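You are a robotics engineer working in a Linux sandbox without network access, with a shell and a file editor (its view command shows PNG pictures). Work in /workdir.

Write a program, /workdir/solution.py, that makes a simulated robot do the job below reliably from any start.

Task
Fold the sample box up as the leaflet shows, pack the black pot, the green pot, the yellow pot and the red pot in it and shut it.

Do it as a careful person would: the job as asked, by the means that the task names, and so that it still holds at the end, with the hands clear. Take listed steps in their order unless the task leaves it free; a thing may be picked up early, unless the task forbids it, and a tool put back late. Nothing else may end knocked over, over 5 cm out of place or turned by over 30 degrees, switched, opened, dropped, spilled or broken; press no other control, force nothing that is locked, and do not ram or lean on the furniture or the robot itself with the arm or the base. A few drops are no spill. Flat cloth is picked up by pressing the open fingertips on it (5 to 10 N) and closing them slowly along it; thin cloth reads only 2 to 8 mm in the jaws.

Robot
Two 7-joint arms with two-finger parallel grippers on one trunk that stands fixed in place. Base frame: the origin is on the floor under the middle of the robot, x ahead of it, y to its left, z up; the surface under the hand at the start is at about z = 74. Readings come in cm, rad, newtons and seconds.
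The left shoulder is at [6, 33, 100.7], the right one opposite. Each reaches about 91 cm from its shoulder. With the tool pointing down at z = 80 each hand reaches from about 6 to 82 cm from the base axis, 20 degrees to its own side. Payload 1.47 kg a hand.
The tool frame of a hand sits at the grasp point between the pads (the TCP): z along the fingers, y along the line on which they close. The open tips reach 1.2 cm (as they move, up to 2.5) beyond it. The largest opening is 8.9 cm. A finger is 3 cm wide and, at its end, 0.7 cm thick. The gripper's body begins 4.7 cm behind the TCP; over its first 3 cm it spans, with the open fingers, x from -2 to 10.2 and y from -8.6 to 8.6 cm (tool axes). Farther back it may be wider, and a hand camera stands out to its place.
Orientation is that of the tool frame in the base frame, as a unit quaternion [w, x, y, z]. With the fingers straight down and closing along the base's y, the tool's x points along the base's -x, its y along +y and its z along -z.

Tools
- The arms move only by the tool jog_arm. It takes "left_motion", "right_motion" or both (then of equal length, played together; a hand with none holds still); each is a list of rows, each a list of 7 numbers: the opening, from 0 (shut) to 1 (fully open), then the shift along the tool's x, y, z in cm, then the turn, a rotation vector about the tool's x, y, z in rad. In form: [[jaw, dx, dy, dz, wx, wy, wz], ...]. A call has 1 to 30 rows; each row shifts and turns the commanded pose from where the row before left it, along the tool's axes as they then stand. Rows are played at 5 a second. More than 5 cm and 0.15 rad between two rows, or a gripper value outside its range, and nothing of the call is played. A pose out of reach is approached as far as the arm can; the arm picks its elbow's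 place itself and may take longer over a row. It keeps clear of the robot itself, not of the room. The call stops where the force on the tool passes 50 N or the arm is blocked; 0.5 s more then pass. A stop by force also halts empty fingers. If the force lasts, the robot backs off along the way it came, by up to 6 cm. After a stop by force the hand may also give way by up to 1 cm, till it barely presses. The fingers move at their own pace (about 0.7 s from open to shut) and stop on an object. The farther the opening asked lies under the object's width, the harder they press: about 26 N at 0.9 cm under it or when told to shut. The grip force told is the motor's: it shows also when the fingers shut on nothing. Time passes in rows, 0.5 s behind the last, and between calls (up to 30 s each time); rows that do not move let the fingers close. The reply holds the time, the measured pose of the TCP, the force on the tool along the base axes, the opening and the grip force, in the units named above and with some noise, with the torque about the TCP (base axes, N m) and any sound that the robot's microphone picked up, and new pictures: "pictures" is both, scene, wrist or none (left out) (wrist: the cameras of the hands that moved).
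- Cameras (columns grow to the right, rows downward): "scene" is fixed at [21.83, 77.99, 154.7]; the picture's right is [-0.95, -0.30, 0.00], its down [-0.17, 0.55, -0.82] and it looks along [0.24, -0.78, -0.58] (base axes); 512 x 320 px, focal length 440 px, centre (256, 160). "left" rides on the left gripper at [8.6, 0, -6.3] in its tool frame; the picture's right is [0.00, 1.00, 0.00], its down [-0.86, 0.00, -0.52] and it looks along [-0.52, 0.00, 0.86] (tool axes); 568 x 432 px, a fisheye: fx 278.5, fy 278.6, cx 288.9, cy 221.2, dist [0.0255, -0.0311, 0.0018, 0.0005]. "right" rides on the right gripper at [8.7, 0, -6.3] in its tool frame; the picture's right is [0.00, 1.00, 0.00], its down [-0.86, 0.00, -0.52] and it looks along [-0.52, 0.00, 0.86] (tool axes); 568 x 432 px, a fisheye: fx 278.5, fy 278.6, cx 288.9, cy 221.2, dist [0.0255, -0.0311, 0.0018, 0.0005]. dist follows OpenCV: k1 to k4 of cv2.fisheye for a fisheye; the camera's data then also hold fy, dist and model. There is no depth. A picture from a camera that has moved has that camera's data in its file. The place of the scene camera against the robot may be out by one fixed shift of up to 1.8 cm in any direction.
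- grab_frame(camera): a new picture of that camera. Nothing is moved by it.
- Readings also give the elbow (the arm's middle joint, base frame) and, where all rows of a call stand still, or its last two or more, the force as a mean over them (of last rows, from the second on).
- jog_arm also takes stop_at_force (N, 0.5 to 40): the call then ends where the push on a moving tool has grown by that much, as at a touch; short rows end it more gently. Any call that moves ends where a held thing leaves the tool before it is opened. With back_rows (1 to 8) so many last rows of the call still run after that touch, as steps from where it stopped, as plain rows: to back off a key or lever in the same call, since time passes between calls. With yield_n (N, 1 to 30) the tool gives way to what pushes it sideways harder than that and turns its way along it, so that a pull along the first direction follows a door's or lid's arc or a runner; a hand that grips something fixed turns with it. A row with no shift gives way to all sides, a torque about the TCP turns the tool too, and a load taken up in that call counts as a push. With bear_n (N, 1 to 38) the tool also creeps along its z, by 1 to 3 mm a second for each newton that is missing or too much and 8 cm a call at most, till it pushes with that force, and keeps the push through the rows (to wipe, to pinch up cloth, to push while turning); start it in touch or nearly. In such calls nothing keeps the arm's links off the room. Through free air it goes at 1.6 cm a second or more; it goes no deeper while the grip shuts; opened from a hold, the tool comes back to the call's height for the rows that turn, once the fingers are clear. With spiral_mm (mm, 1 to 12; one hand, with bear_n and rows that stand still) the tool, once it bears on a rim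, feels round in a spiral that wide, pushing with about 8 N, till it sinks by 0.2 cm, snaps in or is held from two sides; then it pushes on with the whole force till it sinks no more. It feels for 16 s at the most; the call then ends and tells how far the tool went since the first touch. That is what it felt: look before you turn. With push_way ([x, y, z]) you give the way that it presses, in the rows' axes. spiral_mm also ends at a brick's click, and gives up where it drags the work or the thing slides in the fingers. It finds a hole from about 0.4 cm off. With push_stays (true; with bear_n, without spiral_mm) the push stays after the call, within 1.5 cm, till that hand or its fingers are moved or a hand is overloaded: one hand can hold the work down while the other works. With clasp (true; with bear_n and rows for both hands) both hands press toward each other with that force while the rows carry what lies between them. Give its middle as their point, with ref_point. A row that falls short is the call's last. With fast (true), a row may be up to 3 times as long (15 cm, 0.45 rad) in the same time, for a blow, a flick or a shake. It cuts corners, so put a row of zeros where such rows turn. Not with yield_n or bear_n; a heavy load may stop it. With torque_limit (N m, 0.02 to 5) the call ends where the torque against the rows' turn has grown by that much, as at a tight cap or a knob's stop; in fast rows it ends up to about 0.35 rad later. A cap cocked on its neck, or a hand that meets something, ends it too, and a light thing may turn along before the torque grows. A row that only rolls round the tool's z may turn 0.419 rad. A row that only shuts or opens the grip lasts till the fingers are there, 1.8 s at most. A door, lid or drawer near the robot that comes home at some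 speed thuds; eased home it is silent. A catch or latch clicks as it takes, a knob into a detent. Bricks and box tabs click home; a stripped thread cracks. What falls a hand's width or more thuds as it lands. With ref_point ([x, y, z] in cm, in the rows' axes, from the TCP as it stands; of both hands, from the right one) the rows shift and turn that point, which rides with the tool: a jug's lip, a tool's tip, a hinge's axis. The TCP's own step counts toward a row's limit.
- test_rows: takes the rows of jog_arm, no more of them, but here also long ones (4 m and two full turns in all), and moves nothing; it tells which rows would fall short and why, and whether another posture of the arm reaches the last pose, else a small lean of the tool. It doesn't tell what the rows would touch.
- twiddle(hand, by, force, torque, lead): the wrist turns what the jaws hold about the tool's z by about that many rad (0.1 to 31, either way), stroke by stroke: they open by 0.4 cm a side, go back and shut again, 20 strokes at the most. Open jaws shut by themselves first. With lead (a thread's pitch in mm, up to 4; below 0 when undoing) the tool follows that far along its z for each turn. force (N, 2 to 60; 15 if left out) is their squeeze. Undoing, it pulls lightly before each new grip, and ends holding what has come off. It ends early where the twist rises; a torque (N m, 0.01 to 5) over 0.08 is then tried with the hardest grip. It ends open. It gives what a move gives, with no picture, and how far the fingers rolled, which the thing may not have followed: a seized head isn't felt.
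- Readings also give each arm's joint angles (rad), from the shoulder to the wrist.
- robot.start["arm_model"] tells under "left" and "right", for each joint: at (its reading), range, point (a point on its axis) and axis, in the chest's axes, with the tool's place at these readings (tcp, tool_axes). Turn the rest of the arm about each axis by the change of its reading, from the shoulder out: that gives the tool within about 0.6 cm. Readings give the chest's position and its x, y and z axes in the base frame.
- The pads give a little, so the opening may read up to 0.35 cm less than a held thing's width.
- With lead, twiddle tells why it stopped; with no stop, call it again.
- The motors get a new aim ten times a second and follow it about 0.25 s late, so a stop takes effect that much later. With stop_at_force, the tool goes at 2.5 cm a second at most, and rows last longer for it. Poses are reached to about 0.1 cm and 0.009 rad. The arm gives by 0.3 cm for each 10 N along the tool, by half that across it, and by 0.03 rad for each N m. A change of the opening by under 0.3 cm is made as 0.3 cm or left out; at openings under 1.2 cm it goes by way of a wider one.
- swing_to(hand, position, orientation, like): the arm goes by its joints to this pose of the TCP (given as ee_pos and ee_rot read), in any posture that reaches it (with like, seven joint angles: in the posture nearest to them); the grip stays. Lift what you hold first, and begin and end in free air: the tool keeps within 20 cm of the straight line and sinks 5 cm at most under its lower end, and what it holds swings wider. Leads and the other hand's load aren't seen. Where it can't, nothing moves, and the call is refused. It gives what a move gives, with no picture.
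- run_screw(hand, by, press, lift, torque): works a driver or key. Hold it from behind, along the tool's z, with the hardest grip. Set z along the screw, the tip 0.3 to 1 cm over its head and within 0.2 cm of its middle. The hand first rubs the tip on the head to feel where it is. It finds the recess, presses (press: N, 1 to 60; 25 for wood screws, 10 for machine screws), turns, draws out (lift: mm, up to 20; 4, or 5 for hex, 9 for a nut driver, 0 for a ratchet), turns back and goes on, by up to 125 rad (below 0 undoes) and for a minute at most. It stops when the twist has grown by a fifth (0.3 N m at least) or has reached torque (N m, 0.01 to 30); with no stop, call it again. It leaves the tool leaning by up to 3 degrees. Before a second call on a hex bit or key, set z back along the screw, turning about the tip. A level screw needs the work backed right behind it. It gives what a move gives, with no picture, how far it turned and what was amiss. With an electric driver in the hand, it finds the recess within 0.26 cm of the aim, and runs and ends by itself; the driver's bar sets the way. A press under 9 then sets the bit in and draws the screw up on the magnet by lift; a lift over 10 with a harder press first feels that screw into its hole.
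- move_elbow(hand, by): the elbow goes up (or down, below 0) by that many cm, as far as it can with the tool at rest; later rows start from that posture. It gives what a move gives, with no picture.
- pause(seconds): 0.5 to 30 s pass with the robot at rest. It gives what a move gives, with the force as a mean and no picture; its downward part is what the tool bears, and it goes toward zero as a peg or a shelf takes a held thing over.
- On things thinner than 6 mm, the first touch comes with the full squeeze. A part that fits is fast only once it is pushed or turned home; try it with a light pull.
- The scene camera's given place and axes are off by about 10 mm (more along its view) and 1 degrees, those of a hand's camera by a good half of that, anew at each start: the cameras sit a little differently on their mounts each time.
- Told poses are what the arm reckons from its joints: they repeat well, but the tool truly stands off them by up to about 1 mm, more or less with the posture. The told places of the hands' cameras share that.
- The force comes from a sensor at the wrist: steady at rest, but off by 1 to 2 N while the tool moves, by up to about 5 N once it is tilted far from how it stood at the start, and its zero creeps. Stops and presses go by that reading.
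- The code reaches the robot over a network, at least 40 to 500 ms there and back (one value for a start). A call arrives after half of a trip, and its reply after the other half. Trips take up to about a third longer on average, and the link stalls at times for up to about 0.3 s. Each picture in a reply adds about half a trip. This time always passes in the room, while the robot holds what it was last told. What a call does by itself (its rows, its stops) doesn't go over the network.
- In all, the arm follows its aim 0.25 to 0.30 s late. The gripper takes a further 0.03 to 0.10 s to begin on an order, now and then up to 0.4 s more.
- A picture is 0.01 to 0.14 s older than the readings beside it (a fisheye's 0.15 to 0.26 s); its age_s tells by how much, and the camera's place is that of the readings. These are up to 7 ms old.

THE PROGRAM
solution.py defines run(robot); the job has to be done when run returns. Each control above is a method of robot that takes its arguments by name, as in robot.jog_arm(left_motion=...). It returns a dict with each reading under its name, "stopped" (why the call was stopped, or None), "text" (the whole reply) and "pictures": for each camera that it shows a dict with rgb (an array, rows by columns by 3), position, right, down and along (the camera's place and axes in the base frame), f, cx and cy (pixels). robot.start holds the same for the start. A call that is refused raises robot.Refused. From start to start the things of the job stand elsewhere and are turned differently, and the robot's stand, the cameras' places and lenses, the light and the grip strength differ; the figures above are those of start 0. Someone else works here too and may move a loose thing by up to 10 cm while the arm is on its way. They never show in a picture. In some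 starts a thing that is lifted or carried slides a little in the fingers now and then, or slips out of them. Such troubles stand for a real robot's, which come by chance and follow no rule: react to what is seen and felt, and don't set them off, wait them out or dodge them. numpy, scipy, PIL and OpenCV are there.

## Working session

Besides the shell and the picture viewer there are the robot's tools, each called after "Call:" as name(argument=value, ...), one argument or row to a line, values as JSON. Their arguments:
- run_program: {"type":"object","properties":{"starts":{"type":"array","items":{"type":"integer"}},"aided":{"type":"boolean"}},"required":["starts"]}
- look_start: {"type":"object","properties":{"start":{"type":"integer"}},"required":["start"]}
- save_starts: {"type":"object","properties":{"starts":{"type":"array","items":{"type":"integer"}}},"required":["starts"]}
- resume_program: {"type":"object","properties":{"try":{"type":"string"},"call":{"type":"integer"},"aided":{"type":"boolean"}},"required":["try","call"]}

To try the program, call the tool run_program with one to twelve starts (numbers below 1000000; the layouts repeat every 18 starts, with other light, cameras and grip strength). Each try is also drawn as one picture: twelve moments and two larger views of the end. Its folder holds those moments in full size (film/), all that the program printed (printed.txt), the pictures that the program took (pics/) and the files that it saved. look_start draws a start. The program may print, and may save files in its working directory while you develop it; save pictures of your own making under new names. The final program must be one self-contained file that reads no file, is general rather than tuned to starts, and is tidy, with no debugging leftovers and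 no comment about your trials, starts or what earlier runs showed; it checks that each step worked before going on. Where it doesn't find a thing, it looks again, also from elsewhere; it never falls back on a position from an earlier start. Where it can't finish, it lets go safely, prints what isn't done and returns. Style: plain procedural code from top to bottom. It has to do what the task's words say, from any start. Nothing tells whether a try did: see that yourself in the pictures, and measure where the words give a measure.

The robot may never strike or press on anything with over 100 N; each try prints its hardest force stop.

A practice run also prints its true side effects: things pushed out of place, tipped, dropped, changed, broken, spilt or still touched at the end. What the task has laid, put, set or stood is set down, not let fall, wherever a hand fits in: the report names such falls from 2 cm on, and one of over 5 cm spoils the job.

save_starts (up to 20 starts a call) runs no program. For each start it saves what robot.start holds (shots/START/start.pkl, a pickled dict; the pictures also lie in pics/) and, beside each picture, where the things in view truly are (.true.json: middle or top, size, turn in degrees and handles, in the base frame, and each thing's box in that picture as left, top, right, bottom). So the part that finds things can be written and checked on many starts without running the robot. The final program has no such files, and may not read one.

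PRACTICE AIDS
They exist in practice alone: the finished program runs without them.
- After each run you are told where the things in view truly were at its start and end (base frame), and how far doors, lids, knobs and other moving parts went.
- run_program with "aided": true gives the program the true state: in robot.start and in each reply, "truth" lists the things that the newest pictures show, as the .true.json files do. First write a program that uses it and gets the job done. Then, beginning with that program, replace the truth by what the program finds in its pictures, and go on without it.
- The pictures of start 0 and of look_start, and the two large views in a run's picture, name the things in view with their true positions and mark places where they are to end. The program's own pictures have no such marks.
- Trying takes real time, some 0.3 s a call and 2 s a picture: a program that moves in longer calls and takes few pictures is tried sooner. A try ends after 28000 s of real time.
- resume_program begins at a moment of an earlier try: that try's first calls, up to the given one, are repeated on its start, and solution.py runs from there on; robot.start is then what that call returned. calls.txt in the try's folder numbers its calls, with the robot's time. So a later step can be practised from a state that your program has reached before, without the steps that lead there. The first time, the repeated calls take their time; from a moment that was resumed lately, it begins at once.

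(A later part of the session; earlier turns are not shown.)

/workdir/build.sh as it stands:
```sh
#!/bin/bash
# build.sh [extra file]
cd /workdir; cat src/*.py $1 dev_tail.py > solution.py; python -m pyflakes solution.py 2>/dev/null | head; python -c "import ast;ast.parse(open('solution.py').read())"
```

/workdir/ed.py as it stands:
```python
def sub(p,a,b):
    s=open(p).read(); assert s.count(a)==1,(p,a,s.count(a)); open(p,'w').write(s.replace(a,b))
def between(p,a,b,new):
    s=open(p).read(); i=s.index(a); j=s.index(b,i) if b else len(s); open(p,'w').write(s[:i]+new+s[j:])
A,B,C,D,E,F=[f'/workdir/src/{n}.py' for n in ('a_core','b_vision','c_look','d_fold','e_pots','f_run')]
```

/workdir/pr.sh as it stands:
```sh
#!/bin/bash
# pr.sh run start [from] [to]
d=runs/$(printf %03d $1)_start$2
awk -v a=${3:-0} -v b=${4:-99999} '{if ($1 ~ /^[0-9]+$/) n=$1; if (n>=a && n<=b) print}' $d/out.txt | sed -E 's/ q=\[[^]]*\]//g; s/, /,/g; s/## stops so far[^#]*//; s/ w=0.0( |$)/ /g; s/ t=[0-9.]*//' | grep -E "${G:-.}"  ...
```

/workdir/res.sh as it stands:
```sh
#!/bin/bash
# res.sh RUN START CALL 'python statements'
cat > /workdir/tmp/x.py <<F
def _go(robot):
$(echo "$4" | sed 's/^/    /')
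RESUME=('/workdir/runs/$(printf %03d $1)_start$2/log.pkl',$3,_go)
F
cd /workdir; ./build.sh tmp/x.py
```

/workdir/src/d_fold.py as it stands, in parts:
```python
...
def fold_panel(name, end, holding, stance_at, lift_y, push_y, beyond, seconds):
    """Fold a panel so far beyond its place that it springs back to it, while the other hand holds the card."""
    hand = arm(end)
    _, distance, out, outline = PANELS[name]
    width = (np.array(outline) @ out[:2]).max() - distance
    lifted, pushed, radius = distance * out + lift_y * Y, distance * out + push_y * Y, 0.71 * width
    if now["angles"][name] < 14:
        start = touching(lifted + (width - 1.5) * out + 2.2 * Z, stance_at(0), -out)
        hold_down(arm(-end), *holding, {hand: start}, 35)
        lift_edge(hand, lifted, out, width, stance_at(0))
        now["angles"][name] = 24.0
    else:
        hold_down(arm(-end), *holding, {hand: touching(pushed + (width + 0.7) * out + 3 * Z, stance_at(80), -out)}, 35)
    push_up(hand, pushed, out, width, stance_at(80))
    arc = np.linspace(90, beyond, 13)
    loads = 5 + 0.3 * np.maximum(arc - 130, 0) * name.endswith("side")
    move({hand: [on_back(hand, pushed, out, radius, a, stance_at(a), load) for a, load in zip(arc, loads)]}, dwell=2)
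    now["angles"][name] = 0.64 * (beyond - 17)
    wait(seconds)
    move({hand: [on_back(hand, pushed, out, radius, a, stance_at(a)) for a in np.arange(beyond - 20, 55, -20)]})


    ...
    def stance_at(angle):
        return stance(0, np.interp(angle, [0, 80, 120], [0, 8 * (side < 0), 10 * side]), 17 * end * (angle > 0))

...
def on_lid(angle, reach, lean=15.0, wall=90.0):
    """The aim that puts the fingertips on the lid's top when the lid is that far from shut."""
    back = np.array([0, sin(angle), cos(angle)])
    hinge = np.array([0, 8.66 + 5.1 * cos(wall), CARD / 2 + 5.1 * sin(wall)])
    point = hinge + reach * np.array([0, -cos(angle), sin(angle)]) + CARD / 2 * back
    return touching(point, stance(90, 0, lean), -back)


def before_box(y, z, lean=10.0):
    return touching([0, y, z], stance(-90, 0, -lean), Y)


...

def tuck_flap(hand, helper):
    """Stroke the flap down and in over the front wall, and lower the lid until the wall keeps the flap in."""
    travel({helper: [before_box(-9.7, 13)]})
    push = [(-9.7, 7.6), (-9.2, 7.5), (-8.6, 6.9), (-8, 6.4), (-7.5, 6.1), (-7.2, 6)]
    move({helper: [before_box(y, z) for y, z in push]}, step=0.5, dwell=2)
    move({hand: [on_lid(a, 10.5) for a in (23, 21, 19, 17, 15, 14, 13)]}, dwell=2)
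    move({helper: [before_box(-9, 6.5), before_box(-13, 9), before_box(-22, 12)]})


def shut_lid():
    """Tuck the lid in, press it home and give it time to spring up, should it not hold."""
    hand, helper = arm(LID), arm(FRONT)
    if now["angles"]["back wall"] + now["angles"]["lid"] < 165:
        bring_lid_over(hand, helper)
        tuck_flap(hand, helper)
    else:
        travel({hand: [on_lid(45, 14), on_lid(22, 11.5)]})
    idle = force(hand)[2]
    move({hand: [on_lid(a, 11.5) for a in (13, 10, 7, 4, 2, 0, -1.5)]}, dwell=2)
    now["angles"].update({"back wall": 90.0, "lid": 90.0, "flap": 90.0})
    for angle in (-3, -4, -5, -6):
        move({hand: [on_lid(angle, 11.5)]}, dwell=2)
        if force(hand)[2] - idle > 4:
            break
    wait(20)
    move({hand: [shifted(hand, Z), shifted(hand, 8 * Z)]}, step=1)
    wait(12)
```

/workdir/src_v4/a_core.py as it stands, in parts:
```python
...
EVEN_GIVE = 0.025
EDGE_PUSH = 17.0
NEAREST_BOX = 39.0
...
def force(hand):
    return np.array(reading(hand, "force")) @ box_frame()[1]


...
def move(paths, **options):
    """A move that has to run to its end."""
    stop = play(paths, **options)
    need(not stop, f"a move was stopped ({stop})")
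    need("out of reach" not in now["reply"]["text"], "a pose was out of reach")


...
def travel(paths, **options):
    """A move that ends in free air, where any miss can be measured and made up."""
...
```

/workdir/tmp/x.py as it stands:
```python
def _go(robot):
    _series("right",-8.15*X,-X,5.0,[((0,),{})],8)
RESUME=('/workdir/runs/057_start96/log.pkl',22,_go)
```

```bash
cd /workdir; cat > tmp/e.py <<'EOF'
exec(open('ed.py').read())
sub(A,'EDGE_PUSH = 17.0','EDGE_PUSH = 19.0\nHOLD_PUSH = 38.0')
sub(D,'{hand: start}, 35)','{hand: start}, HOLD_PUSH)')
sub(D,'stance_at(80), -out)}, 35)','stance_at(80), -out)}, HOLD_PUSH)')
between(D,'def tuck_flap(','def shut_lid(','''def tuck_flap(hand, helper):
    """Stroke the flap down and in over the front wall, and lower the lid until the wall keeps the flap in."""
    travel({helper: [before_box(-9.7, 13)]})
    push = [(-9.7, 7.6), (-9.2, 7.5), (-8.6, 6.9), (-8, 6.4), (-7.5, 6.1), (-7.2, 6)]
    move({helper: [before_box(y, z) for y, z in push]}, step=0.5, dwell=2)
    angles = (23, 21, 19, 17, 15, 14, 13, 12, 11, 10, 9, 8, 7)
    move({hand: [on_lid(a, 10.5) for a in angles],
          helper: [before_box(np.interp(a, [7, 11, 16], [-8.3, -7.55, -7.2]), 6) for a in angles]},
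         dwell=2, stop_at_force=12)
    move({helper: [before_box(-9, 6.5), before_box(-13, 9), before_box(-22, 12)]})


''')
sub(D,'''        travel({hand: [on_lid(45, 14), on_lid(22, 11.5)]})
    idle = force(hand)[2]
    move({hand: [on_lid(a, 11.5) for a in (13, 10, 7, 4, 2, 0, -1.5)]}, dwell=2)
''','''        travel({hand: [on_lid(45, 14), on_lid(22, 11.5)]})
    idle = force(hand)[2]
    move({hand: [on_lid(a, 11.5) for a in (7, 4, 2, 0, -1.5)]}, step=0.5, dwell=2, stop_at_force=12)
''')
EOF
python tmp/e.py; ./res.sh 54 18 254 'c=-7.72*X+23*Y
lift_edge(arm(LID),c,-X,4.28,stance())
snap("scene","right")'
```

```text
(no output)
```

Call:
resume_program(
  try="054_start18",
  call=254,
)

```text
start 18: the program ran to its end; ended at 653 s after 9 calls; force stops 0; side effects: sb box lid is still touched; picture: runs/067_start18/film.png
truly, at the start (base frame, cm): sample box middle [45.7, -18.4, 74.1], turned -165.0 degrees; black pot middle [66.4, -24.6, 75.2], turned 146.0 degrees; sample box inside top [45.8, -18.6, 74.3], turned -165.0 degrees; green pot middle [64.5, 5.4, 75.2], turned -21.0 degrees; yellow pot middle [66.0, -0.9, 75.2], turned -92.0 degrees; red pot middle [62.6, -13.9, 75.2], turned -84.0 degrees; sample box right back ear middle [38.3, -32.0, 74.1], turned to 0.0 degrees (shut 90.0, open 0.0); sample box right side middle [35.4, -21.2, 74.1], turned to -0.0 degrees (shut 90.0, open 0.0); sample box back wall middle [48.7, -29.3, 74.1], turned to -0.0 degrees (shut 90.0, open 0.0); sample box right lid wing middle [42.2, -42.5, 74.1], turned to 0.0 degrees (shut 90.0, open 0.0); sample box right front ear middle [32.5, -10.4, 74.1], turned to -0.0 degrees (shut 90.0, open 0.0); sample box lid middle [51.5, -39.6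, 74.1], turned to 0.0 degrees (shut 90.0, open 0.0); sample box front wall middle [42.8, -7.6, 74.1], turned to -0.0 degrees (shut 90.0, open 0.0); sample box left back ear middle [59.0, -26.4, 74.1], turned to 0.0 degrees (shut 90.0, open 0.0); sample box left side middle [56.1, -15.6, 74.1], turned to -0.0 degrees (shut 90.0, open 0.0); sample box wall top middle [42.0, -4.8, 74.1], turned to -0.0 degrees (shut 90.0, open 0.0)
truly, at the end (base frame, cm): sample box middle [43.9, 6.3, 74.2], turned -179.0 degrees; black pot middle [66.4, -24.6, 75.2], turned 146.0 degrees; sample box inside top [43.9, 6.2, 74.3], turned -179.0 degrees; green pot middle [64.5, 5.4, 75.2], turned -21.0 degrees; yellow pot middle [66.0, -0.9, 75.2], turned -92.0 degrees; red pot middle [66.9, -12.0, 75.2], turned -84.0 degrees; sample box left lid wing middle [54.0, -15.7, 74.2], turned to 0.7 degrees (shut 90.0, open 0.0); sample box right lid wing middle [34.8, -16.1, 74.9], turned to 21.9 degrees (shut 90.0, open 0.0); sample box lid middle [44.3, -15.6, 74.1], turned to 0.2 degrees (shut 90.0, open 0.0); sample box back wall middle [44.1, -4.9, 74.1], turned to -0.2 degrees (shut 90.0, open 0.0); sample box left back ear middle [49.4, -1.8, 76.7], turned to 91.2 degrees (shut 90.0, open 0.0); sample box lid flap middle [44.5, -25.8, 74.1], turned to 0.2 degrees (shut 90.0, open 0.0); sample box right back ear middle [38.8, -2.0, 76.7], turned to 91.0 degrees (shut 90.0, open 0.0); sample box left side middle [52.1, 6.5, 76.7], turned to 89.2 degrees (shut 90.0, open 0.0); sample box right side middle [35.8, 6.2, 76.7], turned to 89.2 degrees (shut 90.0, open 0.0); sample box left front ear middle [49.0, 14.8, 76.7], turned to 89.6 degrees (shut 90.0, open 0.0)
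truly, parts that move: sample box right back ear turns from 90 (shut) to 0 (open) degrees: 0 at the start, -29.8 to 163.1 on the way, 91 at the end; sample box right side turns from 90 (shut) to 0 (open) degrees: -0 at the start, -0.1 to 147.2 on the way, 89.2 at the end; sample box back wall turns from 90 (shut) to 0 (open) degrees: -0 at the start, -0.8 to 0.3 on the way, -0.2 at the end; sample box right lid wing turns from 90 (shut) to 0 (open) degrees: 0 at the start, -0.1 to 50.2 on the way, 21.9 at the end; sample box right front ear turns from 90 (shut) to 0 (open) degrees: -0 at the start, -29.8 to 162.6 on the way, 89.6 at the end; sample box lid turns from 90 (shut) to 0 (open) degrees: 0 at the start, -0.2 to 0.2 on the way, 0.2 at the end; sample box front wall turns from 90 (shut) to 0 (open) degrees: -0 at the start, -0.2 to 90.5 on the way, 89.4 at the end; sample box left back ear turns from 90 (shut) to 0 (open) degrees: 0 at the start, -27.9 to 164 on the way, 91.2 at the end
```

```bash
cd /workdir; W=120 ./pr.sh 67 18 | head -24; ./res.sh 57 174 335 'shut_lid(); look(["back wall","lid"])'
```

```text
255 lift_edge.feel_edge.move | r tip=[-12.11,22.95,0.3] e=[0.0,0.1,0.3] F=[-2.6,0.6,7.5] 
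256 lift_edge.feel_edge.move | r tip=[-14.27,22.93,0.2] e=[-0.1,0.1,0.0] F=[-0.3,0.2,-0.1] 
257 lift_edge.feel_edge.move | r tip=[-13.53,23.04,0.12] e=[-0.6,-0.2,-0.2] F=[-9.7,1.0,1.1] 
258 lift_edge.feel_edge.move | r tip=[-13.55,22.95,0.07] e=[-0.1,0.0,0.1] F=[-3.2,0.2,1.0] 
259 lift_edge.move | r tip=[-13.46,23.01,0.1] e=[-1.2,-0.3,-0.4] F=[-20.1,1.5,0.4] 
260 lift_edge.move | r tip=[-11.91,23.05,3.37] e=[-0.7,-0.1,0.2] F=[-16.6,3.8,11.9] 
261 lift_edge.move | r tip=[-14.04,22.96,2.95] e=[-0.0,0.0,0.0] F=[-0.3,0.4,0.1] 
```

Call:
resume_program(
  try="057_start174",
  call=335,
  aided=true,
)

```text
start 174: the program ran to its end; ended at 909 s after 19 calls; force stops 0; side effects: none; picture: runs/068_start174/film.png
truly, at the start (base frame, cm): sample box middle [39.5, -10.8, 74.1], turned -15.0 degrees; black pot middle [61.7, 2.3, 75.2], turned -49.0 degrees; sample box inside top [39.6, -10.6, 74.3], turned -15.0 degrees; green pot middle [59.2, 19.3, 75.2], turned -84.0 degrees; yellow pot middle [63.2, -13.3, 75.2], turned -148.0 degrees; red pot middle [58.0, -23.8, 75.2], turned -73.0 degrees; sample box lid middle [45.2, 10.4, 74.1], turned to 0.0 degrees (shut 90.0, open 0.0); sample box left lid wing middle [35.9, 13.2, 74.1], turned to 0.0 degrees (shut 90.0, open 0.0); sample box lid flap middle [47.8, 20.3, 74.1], turned to 0.0 degrees (shut 90.0, open 0.0); sample box right lid wing middle [54.6, 8.2, 74.1], turned to 0.0 degrees (shut 90.0, open 0.0); sample box back wall middle [42.4, 0.1, 74.1], turned to -0.0 degrees (shut 90.0, open 0.0); sample box front wall middle [36.6, -21.6, 74.1], turned to -0.0 degrees (shut 90.0, open 0.0); sample box wall top middle [35.9, -24.4, 74.1], turned to -0.0 degrees (shut 90.0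, open 0.0); sample box left back ear middle [32.1, 2.8, 74.1], turned to 0.0 degrees (shut 90.0, open 0.0); sample box right front ear middle [46.9, -24.4, 74.1], turned to -0.0 degrees (shut 90.0, open 0.0); sample box inner wall middle [35.1, -27.2, 74.1], turned to -0.0 degrees (shut 90.0, open 0.0)
truly, at the end (base frame, cm): sample box inside top [39.7, -5.8, 74.3], turned 0.0 degrees; sample box wall top middle [39.7, -14.3, 79.2], turned to 91.3 degrees (shut 90.0, open 0.0); sample box front wall middle [39.7, -14.7, 76.7], turned to 89.4 degrees (shut 90.0, open 0.0); sample box inner wall middle [39.7, -13.9, 76.7], turned to 87.9 degrees (shut 90.0, open 0.0); sample box lid flap middle [39.7, -13.5, 76.5], turned to 85.1 degrees (shut 90.0, open 0.0); sample box lid middle [39.7, -5.3, 78.9], turned to 94.6 degrees (shut 90.0, open 0.0); sample box left lid wing middle [32.1, -5.5, 76.9], turned to 92.9 degrees (shut 90.0, open 0.0); sample box left side middle [31.5, -6.0, 76.7], turned to 89.7 degrees (shut 90.0, open 0.0); sample box right lid wing middle [47.3, -5.5, 76.9], turned to 93.3 degrees (shut 90.0, open 0.0); sample box right side middle [47.9, -6.0, 76.7], turned to 89.7 degrees (shut 90.0, open 0.0); sample box back wall middle [39.7, 2.8, 76.7], turned to 87.7 degrees (shut 90.0, open 0.0)
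truly, parts that move: sample box lid turns from 90 (shut) to 0 (open) degrees: 0 at the start, -0.4 to 94.6 on the way, 94.6 at the end; sample box left lid wing turns from 90 (shut) to 0 (open) degrees: 0 at the start, -0.1 to 161.5 on the way, 92.9 at the end; sample box lid flap turns from 90 (shut) to 0 (open) degrees: 0 at the start, 0 to 117.9 on the way, 85.1 at the end; sample box right lid wing turns from 90 (shut) to 0 (open) degrees: 0 at the start, 0 to 162.6 on the way, 93.3 at the end; sample box back wall turns from 90 (shut) to 0 (open) degrees: -0 at the start, -0.7 to 90.5 on the way, 87.7 at the end; sample box front wall turns from 90 (shut) to 0 (open) degrees: -0 at the start, -0.2 to 90.6 on the way, 89.4 at the end; sample box wall top turns from 90 (shut) to 0 (open) degrees: -0 at the start, -0 to 94.2 on the way, 91.3 at the end; sample box left back ear turns from 90 (shut) to 0 (open) degrees: 0 at the start, -24.4 to 164.4 on the way, 90.1 at the end
```

```bash
cd /workdir; W=200 ./pr.sh 68 174 | head -24
```

```text
336 shut_lid.bring_lid_over.travel | r tip=[0.01,-23.45,11.75] e=[0.0,0.0,0.0] F=[0.4,0.2,0.8] 
337 bring_lid_over.get_behind_lid.travel | l tip=[0.02,32.99,7.74] e=[0.0,-0.0,-0.0] F=[-0.7,0.5,-0.5] 
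338 shut_lid.bring_lid_over.move | l tip=[0.07,9.29,19.06] e=[0.1,-0.0,0.0] F=[-1.1,0.9,-0.4] 
339 shut_lid.bring_lid_over.move | l tip=[0.13,0.6,9.53] e=[0.1,-0.0,0.1] F=[-0.7,0.4,0.7] 
340 shut_lid.bring_lid_over.move | r tip=[-0.0,-16.5,12.76] e=[0.0,-0.0,0.0] F=[0.7,-0.3,1.1] 
341 shut_lid.tuck_flap.travel | r tip=[0.0,-11.21,12.75] e=[0.0,-0.0,0.0] F=[0.3,-0.3,0.8] 
342 shut_lid.tuck_flap.move | r tip=[0.04,-8.67,5.81] e=[0.0,-0.0,0.1] F=[0.1,-1.8,0.9] 
343 shut_lid.tuck_flap.move | l tip=[0.08,-3.21,7.18] e=[0.1,-0.0,0.1] F=[-0.2,0.6,0.5] | r tip=[0.03,-9.73,5.83] e=[0.0,0.0,0.1] F=[0.6,-0.1,1.1] 
344 shut_lid.tuck_flap.move | r tip=[0.0,-23.48,11.78] e=[0.0,-0.0,0.0] F=[0.5,0.1,0.8] 
345 shut_lid.move | l tip=[0.16,-4.35,5.62] e=[0.2,-0.1,0.1] F=[-0.4,0.3,0.9] 
346 shut_lid.move | l tip=[0.18,-4.36,5.34] e=[0.2,-0.1,0.2] F=[-0.3,0.1,1.2] 
347 shut_lid.move | l tip=[0.17,-4.36,5.29] e=[0.2,-0.1,0.3] F=[-1.3,0.7,3.2] 
348 shut_lid.move | l tip=[0.18,-4.39,5.28] e=[0.2,-0.1,0.5] F=[-2.7,1.8,7.7] 
349 shut_lid.wait
350 shut_lid.move | l tip=[0.06,-4.29,12.96] e=[0.1,-0.0,0.2] F=[-0.7,0.3,-0.6] 
351 shut_lid.wait
352 look.go_to_lookouts.travel | l tip=[-5.46,19.94,24.09] e=[0.0,-0.1,0.1] F=[-0.6,0.6,-0.6] | r tip=[-5.38,-10.01,19.04] e=[0.1,-0.0,0.0] F=[0.2,0.4,-0.1] 
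353 look.snap TRUE sL=90 eRF=90 eLF=90 fw=89 wt=91 iw=88 lid=95 flap=85 wR=93 wL=93 box=[39.7,-6.0],0.0
354 look.snap TRUE sR=90 sL=90 eRF=90 eLF=90 fw=89 wt=91 iw=88 lid=95 flap=85 wR=93 wL=93 box=[39.7,-6.0],0.0
   FIT [39.71,-5.83,0.06] 388 0.99 fw=90 wt=90 iw=90 bw=90 lid=89 flap=90 ns=89 nw=93 nfe=94 nbe=91 fs=90 fw=93 ffe=91 fbe=89 0.7s 
```

```bash
cd /workdir && ./build.sh && wc -l solution.py src/*.py && cat src/f_run.py
```

```text
  1353 solution.py
   293 src/a_core.py
   235 src/b_vision.py
   116 src/c_look.py
   394 src/d_fold.py
   178 src/e_pots.py
    81 src/f_run.py
  2650 total


# -------------------------------------------------------------------- the job

def let_go():
    """Free the hands of what they hold and lift them, the one that pins the card last."""
    for hand in HANDS:
        take_stock(hand)
    if now["holding"] and reading(now["holding"], "grip_width") > 3.4:
        set_down(now["holding"])
    now["holding"] = None
    for hand in sorted(HANDS, key=lambda hand: force(hand)[2]):
        if reading(hand, "grip_width") > 0.1:
            play({hand: [shifted(hand, opening=6.5)]}, dwell=3)
        play({hand: [shifted(hand, max(0.0, 11 - tip(hand)[2]) * Z)]}, step=2)


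def attempt(step, *arguments):
    """Try a step once; tell whether it ran to its end."""
    try:
        step(*arguments)
        return True
    except (RuntimeError, now["robot"].Refused) as trouble:
        print(f"{step.__name__}: {trouble}")
        let_go()
        return False


def work(goals, step, *arguments):
    """Repeat a step until the pictures show the folds named in goals at about these angles."""
    for tries in range(5):
        if not well_placed() or in_the_way(now["place"]):
            make_room()
        ran = attempt(step, *arguments)
        look(list(goals))
        if (ran or tries) and all(now["angles"][name] >= angle - 1.5 * tries for name, angle in goals.items()):
            return
    need(False, f"could not fold the {', '.join(goals)}")


def find_blank():
    survey()
    look()


def fold_walls():
    for side in (-1, 1) if now["place"][0] > NEAREST_BOX + 3 else (1, -1):
        work({f"{SIDES[side]} side": 84.5}, fold_side, side)
    for end in (LID, FRONT):
        work({f"{name} {ENDS[end]} ear": 75 for name in SIDES.values()}, fold_ears, end)
    work({"front wall": 85, "inner wall": 85}, fold_front)


def fold_lid():
    for side, name in SIDES.items():
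        work({f"{name} wing": 89}, fold_wing, side)
    work({"flap": 52}, fold_flap)
    work({"back wall": 20}, raise_lid)


def shut_box():
    look(["back wall", "lid"])
    work({"back wall": 84, "lid": 84}, shut_lid)


def run(robot):
    now.update(robot=robot, reply=robot.start, clicks=0, holding=None, table=74.0, mirror=1,
               place=np.array([45.0, 0.0, 0.0]), angles=dict.fromkeys(PANELS, 0.0),
               mounts={hand: np.zeros(6) for hand in HANDS})
    now["arm model"] = robot.start["arm_model"]
    now["aim"] = {hand: (*tool_pose(hand), 0.0) for hand in HANDS}
    stages = [find_blank, fold_walls, fold_lid, pack_pots, shut_box]
    for done, stage in enumerate(stages):
        try:
            stage()
        except Exception as trouble:
            print(f"Gave up: {trouble}")
            print("Not done:", ", ".join(left.__name__.replace("_", " ") for left in stages[done:]))
            let_go()
            return
    print("The box is folded, packed and shut.")
```

```bash
cd /workdir && cat src/a_core.py src/b_vision.py
```

```text
"""Fold the sample box, pack the four pots in it and shut it.

Lengths are in cm and angles in degrees. Most places are given in the box
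frame: its origin is on the table under the middle of the box's floor, y points
to the lid and x away from the robot (so it is a mirrored frame when the lid
lies to the robot's right). The "lid hand" is the one on the lid's side, the
"front hand" is the other.
"""
from itertools import product

import cv2
import numpy as np
from scipy.optimize import least_squares
from scipy.spatial.transform import Rotation

X, Y, Z = np.eye(3)
HANDS = ("left", "right")
LID, FRONT = 1, -1
SIDES = {-1: "near", 1: "far"}
ENDS = {FRONT: "front", LID: "back"}
FRONT_PANELS = ("front wall", "wall top", "inner wall")
COLOURS = ("black", "green", "yellow", "red")

CARD = 0.3
POT_HEIGHT = 2.5
POT_WIDTH = 4.0
SLOTS = np.array([[-3.5, 3.6, CARD], [3.5, 3.6, CARD], [-3.5, -3.1, CARD], [3.5, -3.1, CARD]])

FULL_OPENING = 8.89
POSTURE = [0.2, 0.1, 0.4, 2.0, 0.0, 1.0, 0.6]
ELBOW_OUT = [-0.8, 0.6, 0.9, 1.9, 0.0, 1.0, 0.6]
JOINT_GIVE = np.array([0.4, 1.1, 1.3, 1.1, 3.0, 1.7, 8.0]) * 1e-5
EVEN_GIVE = 0.025
EDGE_PUSH = 19.0
HOLD_PUSH = 38.0
NEAREST_BOX = 39.0

now = {}


def sin(angle):
    return np.sin(np.radians(angle))


def cos(angle):
    return np.cos(np.radians(angle))


def turn(vector):
    return Rotation.from_rotvec(vector, degrees=True).as_matrix()


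def need(condition, complaint):
    if not condition:
        raise RuntimeError(complaint)


# ------------------------------------------------------------------ the blank

def mirrored(half):
    return half + [(-x, y) for x, y in reversed(half)]


# name: (parent, distance of the crease from the origin, way out from it, flat outline)
PANELS = {
    "floor": (None, 0.0, Y, mirrored([(8.15, -8.65), (8.15, 8.66)])),
    "front wall": ("floor", 8.65, -Y, mirrored([(8.15, -8.65), (8.15, -13.75)])),
    "wall top": ("front wall", 13.75, -Y, mirrored([(7.8, -13.75), (7.8, -14.43)])),
    "inner wall": ("wall top", 14.43, -Y, mirrored(
        [(7.8, -14.43), (7.5, -19.2), (6.07, -19.2), (6.07, -19.5), (2.8, -19.5), (2.8, -19.2)])),
    "back wall": ("floor", 8.66, Y, mirrored([(8.15, 8.66), (8.15, 13.76)])),
    "lid": ("back wall", 13.76, Y, mirrored([(7.85, 13.76), (7.85, 30.07)])),
    "flap": ("lid", 30.07, Y, mirrored([(7.3, 30.07), (6.1, 34.4)])),
}
for s, side in SIDES.items():
    PANELS[f"{side} side"] = ("floor", 8.15, s * X, [
        (s * 8.15, -8.32), (s * 13.15, -8.32), (s * 13.15, 8.32), (s * 8.15, 8.32)])
    PANELS[f"{side} wing"] = ("lid", 7.72, s * X, [(s * x, y) for x, y in (
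        (7.72, 14.35), (9.22, 15.1), (10.72, 16.9), (12.0, 19.2), (12.0, 27.8), (7.72, 29.45))])
    for e, end in ENDS.items():
        PANELS[f"{side} {end} ear"] = (f"{side} side", 8.32, e * Y, [(s * x, e * y) for x, y in (
            (8.4, 8.32), (13.0, 8.32), (13.0, 12.2), (12.0, 14.2), (8.4, 14.2))])


def patch(x0, x1, y0, y1):
    return np.array([(x0, y0), (x1, y0), (x1, y1), (x0, y1)], np.float32)


# Patches of table beside the flat blank that the fingers and the hands need.
SIDE_LANES = [patch(13, 17, -7.6, 1.6), patch(-17, -13, -7.6, 1.6)]
END_LANES = [patch(12, 15.8, 21.9, 28), patch(-1.5, 1.5, -23.2, -19), patch(-13, 13.5, 12, 39)]


def box_frame(place=None):
    """Origin and axes of the box frame for a place (x, y, turn) of the box."""
    x, y, yaw = now["place"] if place is None else place
    return np.array([x, y, now["table"]]), turn(yaw * Z) @ np.diag([1, now["mirror"], 1])


def to_box(points, place=None):
    origin, axes = box_frame(place)
    return (points - origin) @ axes


def to_base(points, place=None):
    origin, axes = box_frame(place)
    return points @ axes.T + origin


def folded(place, angles):
    """For each panel, the rotation and shift that take it from the flat blank to the base frame."""
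    origin, axes = box_frame(place)
    frames = {None: (axes, origin)}
    for name, (parent, distance, out, _) in PANELS.items():
        axes, origin = frames[parent]
        crease = distance * out + CARD / 2 * Z
        fold = turn(angles[name] * np.cross(out, Z))
        frames[name] = (axes @ fold, origin + axes @ (crease - fold @ crease))
    return [frames[name] for name in PANELS]


def faces(place, angles):
    """The corners of both faces of every panel, in the base frame."""
    return [np.array([(x, y, z) for x, y in panel[3]]) @ axes.T + origin
            for panel, (axes, origin) in zip(PANELS.values(), folded(place, angles)) for z in (0, CARD)]


def rim_points():
    """Points along the panels' edges: their panel, flat position and the edge's direction."""
    index, points, ways = [], [], []
    for i, (_, _, _, outline) in enumerate(PANELS.values()):
        corners = np.array([(x, y, CARD / 2) for x, y in outline])
        for a, b in zip(corners, np.roll(corners, -1, axis=0)):
            length = np.linalg.norm(b - a)
            for along in np.arange(0.5, length - 0.45, 0.5):
                index.append(i)
                points.append(a + (b - a) * along / length)
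                ways.append((b - a) / length)
    return np.array(index), np.array(points), np.array(ways)


RIM_PANEL, RIM_POINT, RIM_WAY = rim_points()


# ------------------------------------------------------------------- the arms

def reading(hand, name):
    return now["reply"][f"{hand}_{name}"]


def tool_pose(hand):
    w, x, y, z = reading(hand, "ee_rot")
    return np.array(reading(hand, "ee_pos"), float), Rotation.from_quat([x, y, z, w]).as_matrix()


def take_stock(hand):
    """Take the measured pose as the one from which the next rows start."""
    now["aim"][hand] = (*tool_pose(hand), now["aim"][hand][2])


def finger_reach(opening):
    """How far the fingertips stand out beyond the TCP."""
    return np.sqrt(5.5 ** 2 - ((opening - 1.8) / 2) ** 2) - 2.98


def tip(hand):
    position, axes = tool_pose(hand)
    return to_box(position + axes[:, 2] * finger_reach(min(reading(hand, "grip_width"), FULL_OPENING)))


def force(hand):
    return np.array(reading(hand, "force")) @ box_frame()[1]


def give(hand, load):
    """How far the fingertips yield to a force on them, in the arm's present posture."""
    model = now["arm model"][hand]
    axes, origin = np.eye(3), np.array(now["reply"]["chest position"], float)
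    levers = []
    for point, axis, zero, angle in zip(
            np.array(model["point"]), np.array(model["axis"]), model["at"], reading(hand, "joint angles")):
        levers.append(np.cross(axes @ axis, to_base(tip(hand)) - (axes @ point + origin)))
        joint = turn(np.degrees(angle - zero) * axis)
        axes, origin = axes @ joint, origin + axes @ (point - joint @ point)
    jacobian = np.array(levers) @ box_frame()[1]
    return jacobian.T @ (JOINT_GIVE * (jacobian @ load)) + EVEN_GIVE * load


def stance(camera=0.0, x=0.0, y=0.0):
    """Tool axes: fingers down, the camera at that bearing, the wrist leaning so far toward x and y."""
    return turn([-y, x, 0]) @ turn(camera * Z) @ np.diag([1.0, -1.0, -1.0])


def pose(point, axes, opening=0.0, offset=(0, 0, 0), place=None):
    """The aim that puts the fingertips, or a point at that offset from them, at a point."""
    position = np.array(point, float) - axes @ (np.array(offset, float) + finger_reach(opening) * Z)
    return to_base(position, place), box_frame(place)[1] @ axes @ np.diag([1, now["mirror"], 1]), opening


def touching(point, axes, way=-Z):
    """The aim that puts the corner of the shut fingertips that leads along a way at a point."""
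    lead = np.clip(20 * (way @ axes), -1, 1)
    return pose(point, axes, offset=lead * [1.5, 0.45, 0])


def shifted(hand, shift=(0, 0, 0), opening=None):
    position, axes, old = now["aim"][hand]
    return position + box_frame()[1] @ np.array(shift, float), axes, old if opening is None else opening


def play(paths, step=4.0, dwell=0, **options):
    """Move each hand through its list of aims, all in step; give the reason of a stop, if any."""
    count = max(len(path) for path in paths.values()) + dwell
    rows = {hand: [] for hand in paths}
    for i in range(count):
        legs = {}
        for hand, path in paths.items():
            start, axes, _ = now["aim"][hand]
            end, end_axes, opening = now["aim"][hand] = path[min(i, len(path) - 1)]
            legs[hand] = (axes, end - start, Rotation.from_matrix(axes.T @ end_axes).as_rotvec(), opening)
        parts = max(max(1, np.linalg.norm(shift) / step, np.linalg.norm(twist) / 0.14)
                    for _, shift, twist, _ in legs.values())
        parts = int(np.ceil(parts - 1e-6))
        for hand, (axes, shift, twist, opening) in legs.items():
            for _ in range(parts):
                row = [np.clip(opening / FULL_OPENING, 0, 1), *(shift @ axes / parts), *(twist / parts)]
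                rows[hand].append([float(value) for value in row])
                axes = axes @ Rotation.from_rotvec(twist / parts).as_matrix()
    for first in range(0, max(len(each) for each in rows.values()), 30):
        motions = {f"{hand}_motion": rows[hand][first:first + 30] for hand in paths}
        reply = now["reply"] = now["robot"].jog_arm(**motions, **options)
        now["clicks"] += reply["text"].count("click")
        if reply["stopped"]:
            for hand in HANDS:
                take_stock(hand)
            return reply["stopped"]
    return None


def move(paths, **options):
    """A move that has to run to its end."""
    stop = play(paths, **options)
    need(not stop, f"a move was stopped ({stop})")
    need("out of reach" not in now["reply"]["text"], "a pose was out of reach")


def squeeze(paths, **options):
    """A move in which springy card may come loose between the fingers without harm."""
    ends = {hand: paths.get(hand, [now["aim"][hand]])[-1:] for hand in HANDS}
    stop = play(paths, **options)
    if stop:
        need("held thing" in stop, f"a move was stopped ({stop})")
        move(ends, **options)


def travel(paths, **options):
    """A move that ends in free air, where any miss can be measured and made up."""
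    for _ in range(3):
        stop = play(paths, dwell=2, **options)
        need(not stop, f"a move was stopped ({stop})")
        missed = {}
        for hand, path in paths.items():
            position, axes = tool_pose(hand)
            twist = Rotation.from_matrix(axes.T @ path[-1][1]).magnitude()
            if np.linalg.norm(position - path[-1][0]) > 0.2 or twist > 0.015:
                take_stock(hand)
                missed[hand] = path[-1:]
        paths = missed
        if not paths:
            return
    need(all(np.linalg.norm(tool_pose(hand)[0] - path[-1][0]) < 0.6 for hand, path in paths.items()),
         "a pose was out of reach")


def swing(hand, aim, posture=POSTURE):
    x, y, z, w = Rotation.from_matrix(aim[1]).as_quat().tolist()
    now["reply"] = now["robot"].swing_to(hand=hand, position=aim[0].tolist(), orientation=[w, x, y, z], like=posture)
    take_stock(hand)


def straighten(hand, posture=POSTURE, slack=0.7):
    """Bring an arm whose elbow has wandered back to a posture; the hand ends where it is."""
    if np.abs(np.subtract(reading(hand, "joint angles"), posture))[[0, 2, 4]].max() > slack:
        try:
            swing(hand, now["aim"][hand], posture)
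        except now["robot"].Refused:
            pass


def wait(seconds):
    now["reply"] = now["robot"].pause(seconds=seconds)


# ---------------------------------------------------------------- the cameras

CELL = 0.25
MAP_X, MAP_Y = np.meshgrid(np.arange(0, 110, CELL), np.arange(-80, 80, CELL), indexing="ij")


def new_view(name, picture):
    rgb = cv2.GaussianBlur(np.asarray(picture["rgb"], np.float32), (0, 0), 0.7)
    warmth = rgb[..., 0] - rgb[..., 2]
    return {"name": name, "lens": picture, "rgb": rgb, "warmth": warmth, "tint": warmth / (rgb.sum(axis=2) + 30),
            "position": np.array(picture["position"], float),
            "axes": np.array([picture[axis] for axis in ("right", "down", "along")], float).T}


def snap(*names):
    return [new_view(name, now["robot"].grab_frame(camera=name)["pictures"][name]) for name in names]


def camera_pose(view, mounts=None):
    """The told place and axes of a camera, put right for how it sits on its mount."""
    mount = (mounts or now["mounts"]).get(view["name"], np.zeros(6))
    return view["position"] + view["axes"] @ mount[:3], view["axes"] @ turn(mount[3:])


def pixels(view, points):
    position, axes = camera_pose(view)
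    lens = view["lens"]
    x, y, z = np.moveaxis((points - position) @ axes, -1, 0)
    if lens.get("model") == "fisheye":
        radius = np.hypot(x, y) + 1e-9
        angle = np.minimum(np.arctan2(radius, z), 1.5)
        scale = angle * np.polyval([*lens["dist"][::-1], 1], angle ** 2) / radius
    else:
        scale = 1 / np.maximum(z, 1e-3)
    return np.stack([lens["cx"] + lens["f"] * scale * x, lens["cy"] + lens.get("fy", lens["f"]) * scale * y], -1)


def sample(view, layer, points):
    spots = np.clip(pixels(view, points), -10, 3000).astype(np.float32)
    return cv2.remap(view[layer], spots[..., 0], spots[..., 1], cv2.INTER_LINEAR)


def from_above(view, layer, height=0.0):
    """A layer of a picture as a map of the level plane at that height over the table."""
    return sample(view, layer, np.dstack([MAP_X, MAP_Y, np.full(MAP_X.shape, now["table"] + height)]))


def card_or_table(view, height=0.0):
    """A map that is 1 where the picture has the card's colour, -1 where it has the table's, else 0."""
    tint = from_above(view, "tint", height)
    return (tint > 0.09).astype(np.float32) - (tint < -0.07)


def on_table(points, eye):
    """Where points fall on the table as seen from a camera."""
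    drop = np.maximum(eye[2] - points[..., 2:], 3.0)
    return eye + (points - eye) * (eye[2] - now["table"]) / drop


def cells(points):
    return (points[..., :2] - [MAP_X[0, 0], MAP_Y[0, 0]]) / CELL


def value_at(chart, points):
    fine = len(chart) // len(MAP_X)
    row, column = np.clip(np.round(fine * cells(points)).astype(int), 0, np.array(chart.shape[:2]) - 1).T
    return chart[row, column]


def silhouette(view, outlines, fine=1):
    """A map, so many times finer than the others, of the table that the box hides from a camera."""
    eye = camera_pose(view)[0]
    hidden = np.zeros(fine * np.array(MAP_X.shape), np.uint8)
    for corners in outlines:
        polygon = np.round(16 * fine * cells(on_table(corners, eye))[:, ::-1]).astype(np.int32)
        cv2.fillPoly(hidden, [polygon], 1, shift=4)
    return hidden


def ring(inner, outer):
    span = np.arange(-int(outer / CELL), int(outer / CELL) + 1) * CELL
    radius = np.hypot(*np.meshgrid(span, span))
    return ((inner <= radius) & (radius <= outer)).astype(np.uint8)


def disc(radius):
    return ring(0, radius)


def search_box(views, yaws):
    """The place at which the box's low panels best match the pictures, and the match (1 at most)."""
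    best = (-1.0, now["place"])
    charts = [card_or_table(view)[::2, ::2] for view in views]
    for yaw in yaws:
        x, y, _ = now["place"]
        outlines = faces((x, y, yaw), now["angles"])
        low = [corners for corners in outlines if corners[:, 2].max() < now["table"] + 8]
        spectrum = 0
        for view, chart in zip(views, charts):
            inside = silhouette(view, low)[::2, ::2]
            around = cv2.dilate(inside, disc(2.5)[::2, ::2]) * (1 - silhouette(view, outlines)[::2, ::2])
            pattern = (inside / max(inside.sum(), 1) - around / max(around.sum(), 1)).astype(np.float32)
            spectrum = spectrum + cv2.mulSpectrums(cv2.dft(chart), cv2.dft(pattern), 0, conjB=True)
        match = np.fft.fftshift(cv2.idft(spectrum, flags=cv2.DFT_SCALE | cv2.DFT_REAL_OUTPUT)) / (2 * len(views))
        shift = (np.array(np.unravel_index(match.argmax(), match.shape)) - np.array(match.shape) // 2) * 2 * CELL
        if match.max() > best[0]:
            best = (match.max(), np.array([x + shift[0], y + shift[1], yaw]))
    return best[1], best[0]


def choose_folds(views, choices):
    """Of several sets of fold angles, take the one that the pictures bear out; the first wins a tie."""
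    charts = [card_or_table(view) for view in views]
    scores = []
    for choice in choices:
        outlines = faces(now["place"], {**now["angles"], **choice})
        covered = sum((chart * silhouette(view, outlines)).sum() for view, chart in zip(views, charts))
        scores.append(covered * CELL ** 2 - 0.03 * sum(abs(choice[name] - choices[0][name]) for name in choice))
    now["angles"].update(choices[int(np.argmax(scores))])


def rim_in_base(place, angles, chosen, offset):
    """Chosen rim points, each moved by an offset in the flat blank, in the base frame."""
    axes, origins = (np.array(part)[RIM_PANEL[chosen]] for part in zip(*folded(place, angles)))
    return np.einsum("nij,nj->ni", axes, RIM_POINT[chosen] + offset) + origins


def find_edges(view, span):
    """Follow the box's silhouette and find the step from card to table within so many pixels of it."""
    place, angles = now["place"], now["angles"]
    eye, axes = camera_pose(view)
    hidden = silhouette(view, faces(place, angles), 4)
    every = np.arange(len(RIM_POINT))
    spot, ahead, above = (on_table(rim_in_base(place, angles, every, offset), eye)
                          for offset in (0, 0.1 * RIM_WAY, 0.1 * Z))
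    out = np.cross(ahead - spot, Z)
    out /= np.linalg.norm(out, axis=1, keepdims=True) + 1e-9
    sign = value_at(hidden, spot - 0.6 * out).astype(int) - value_at(hidden, spot + 0.6 * out)
    chosen = np.flatnonzero(sign)
    out = (sign[:, None] * out)[chosen]
    face = np.sign(((above - spot)[chosen] * out).sum(axis=1))[:, None] * CARD / 2 * Z
    spot = on_table(rim_in_base(place, angles, chosen, face), eye)
    pitch = 0.1 / (np.linalg.norm(pixels(view, spot + 0.1 * out) - pixels(view, spot), axis=1) + 1e-3)

    offsets = np.arange(-span - 3, span + 3.1, 0.5)
    line = spot[:, None] + (pitch[:, None] * offsets)[..., None] * out[:, None]
    warmth, tint = sample(view, "warmth", line), sample(view, "tint", line)
    fall = warmth[:, 4:-8] - warmth[:, 8:-4]
    outermost = value_at(hidden, spot + 0.15 * out) == 0
    fitting = (tint[:, :-12] > 0.06) & (tint[:, 12:] < -0.07) & outermost[:, None]
    peak = np.clip(np.argmax(fall * fitting, axis=1), 1, fall.shape[1] - 2)
    rows = np.arange(len(peak))
    before, top, after = (fall[rows, peak + k] for k in (-1, 0, 1))
    found = fitting[rows, peak] & (top >= np.maximum(before, after)) & (top > 8)
    offset = offsets[peak + 6] + 0.25 * (after - before) / (2 * top - before - after + 1e-6)
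    rays = (spot + (offset * pitch)[:, None] * out - eye) @ axes
    return view, chosen[found], face[found], out[found], pitch[found], rays[found]


def fit_box(views, loose=(), calibrate=False):
    """Fit the box's place and the loose folds, or the cameras' mounts, to the edges in the pictures.

    Gives the number of edge points that fit and their share of all that were found.
    """
    cameras = HANDS if calibrate else ()
    values = np.concatenate([now["place"], [0.0], [now["angles"][name] for name in loose],
                             *(now["mounts"][name] for name in cameras)])
    expected = np.concatenate([values[:4 + len(loose)], np.zeros(6 * len(cameras))])
    spread = np.array([10, 10, 20, 0.2] + [5.0] * len(loose) + [0.3] * 6 * len(cameras))

    def unpack(values):
        angles = {**now["angles"], **dict(zip(loose, values[4:]))}
        mounts = {**now["mounts"], **dict(zip(cameras, values[4 + len(loose):].reshape(-1, 6)))}
        return values[:3], angles, mounts

    def misses(values):
        place, angles, mounts = unpack(values)
        parts = []
        for view, chosen, face, out, pitch, rays in edges:
            eye, axes = camera_pose(view, mounts)
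            rays = rays @ axes.T
            seen = eye + rays * (now["table"] - eye[2]) / rays[:, 2:]
            model = on_table(rim_in_base(place, angles, chosen, face), eye)
            parts.append(((seen - model) * out).sum(axis=1) / pitch - values[3])
        return np.concatenate(parts)

    for span, slack in ((16, 4.0), (10, 2.0), (5, 1.0), (3, 0.7)):
        edges = [find_edges(view, span) for view in views]
        for _ in range(2):
            weights = (1 + (misses(values) / slack) ** 2) ** -0.5
            values = least_squares(lambda v: np.concatenate([weights * misses(v), (v - expected) / spread]),
                                   values, method="lm", max_nfev=3 * (len(values) + 1)).x
        now["place"], now["angles"], now["mounts"] = unpack(values)
    edges = [find_edges(view, 8) for view in views]
    good = np.abs(misses(values)) < 1.5
    return good.sum(), good.sum() / max(len(good), 1)


def find_table(views):
    """A map of the bare table top."""
    seen = np.any([card_or_table(view) < 0 for view in views], axis=0).astype(np.uint8)
    count, patches, sizes, _ = cv2.connectedComponentsWithStats(cv2.morphologyEx(seen, cv2.MORPH_OPEN, disc(0.8)))
    need(count > 1, "the table was not found")
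    return (patches == 1 + sizes[1:, cv2.CC_STAT_AREA].argmax()).astype(np.uint8)


def mean_over(chart, shape):
    return cv2.filter2D(chart, -1, shape / shape.sum())


def find_pots(views):
    """The pots' places by colour: each shows a white label in the ring of its cap."""
    cap = np.argwhere(ring(1.6, 1.9)) - int(1.9 / CELL)
    found = []
    for view in views:
        rgb = from_above(view, "rgb", POT_HEIGHT)
        white, label = rgb.min(axis=2), mean_over(rgb, disc(1.1))
        contrast = 1 - (cv2.dilate(white, ring(1.7, 2.1)) + 20) / (label.min(axis=2) + 20)
        score = cv2.GaussianBlur(contrast, (0, 0), 0.6)
        surround = mean_over(np.abs(card_or_table(view, POT_HEIGHT)), ring(2.5, 4.5))
        peaks = (score == cv2.dilate(score, disc(2.0))) & (score > 0.15) & (surround > 0.4)
        for cell in np.argwhere(peaks[8:-8, 8:-8]) + 8:
            r, g, b = (rgb[tuple((cell + cap).T)] / label[tuple(cell)]).T
            likeness = np.array([0.2 - np.ptp([r, g, b], axis=0) / 2, g - (r + b) / 2, np.minimum(r, g) - b, r - g])
            votes = ((likeness == likeness.max(axis=0)) & (likeness > 0.05)).mean(axis=1)
            near = tuple(slice(i - 2, i + 3) for i in cell)
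            weight = np.maximum(score[near] - 0.6 * score[tuple(cell)], 0)
            place = np.array([*(np.average(chart[near], weights=weight) for chart in (MAP_X, MAP_Y)), now["table"]])
            if votes.max() > 0.75:
                found.append((score[tuple(cell)], COLOURS[votes.argmax()], place))
    pots = {}
    for _, colour, place in sorted(found, key=lambda each: -each[0]):
        if colour not in pots and all(np.linalg.norm(place - other) > 3 for other in pots.values()):
            pots[colour] = place
    return pots
```

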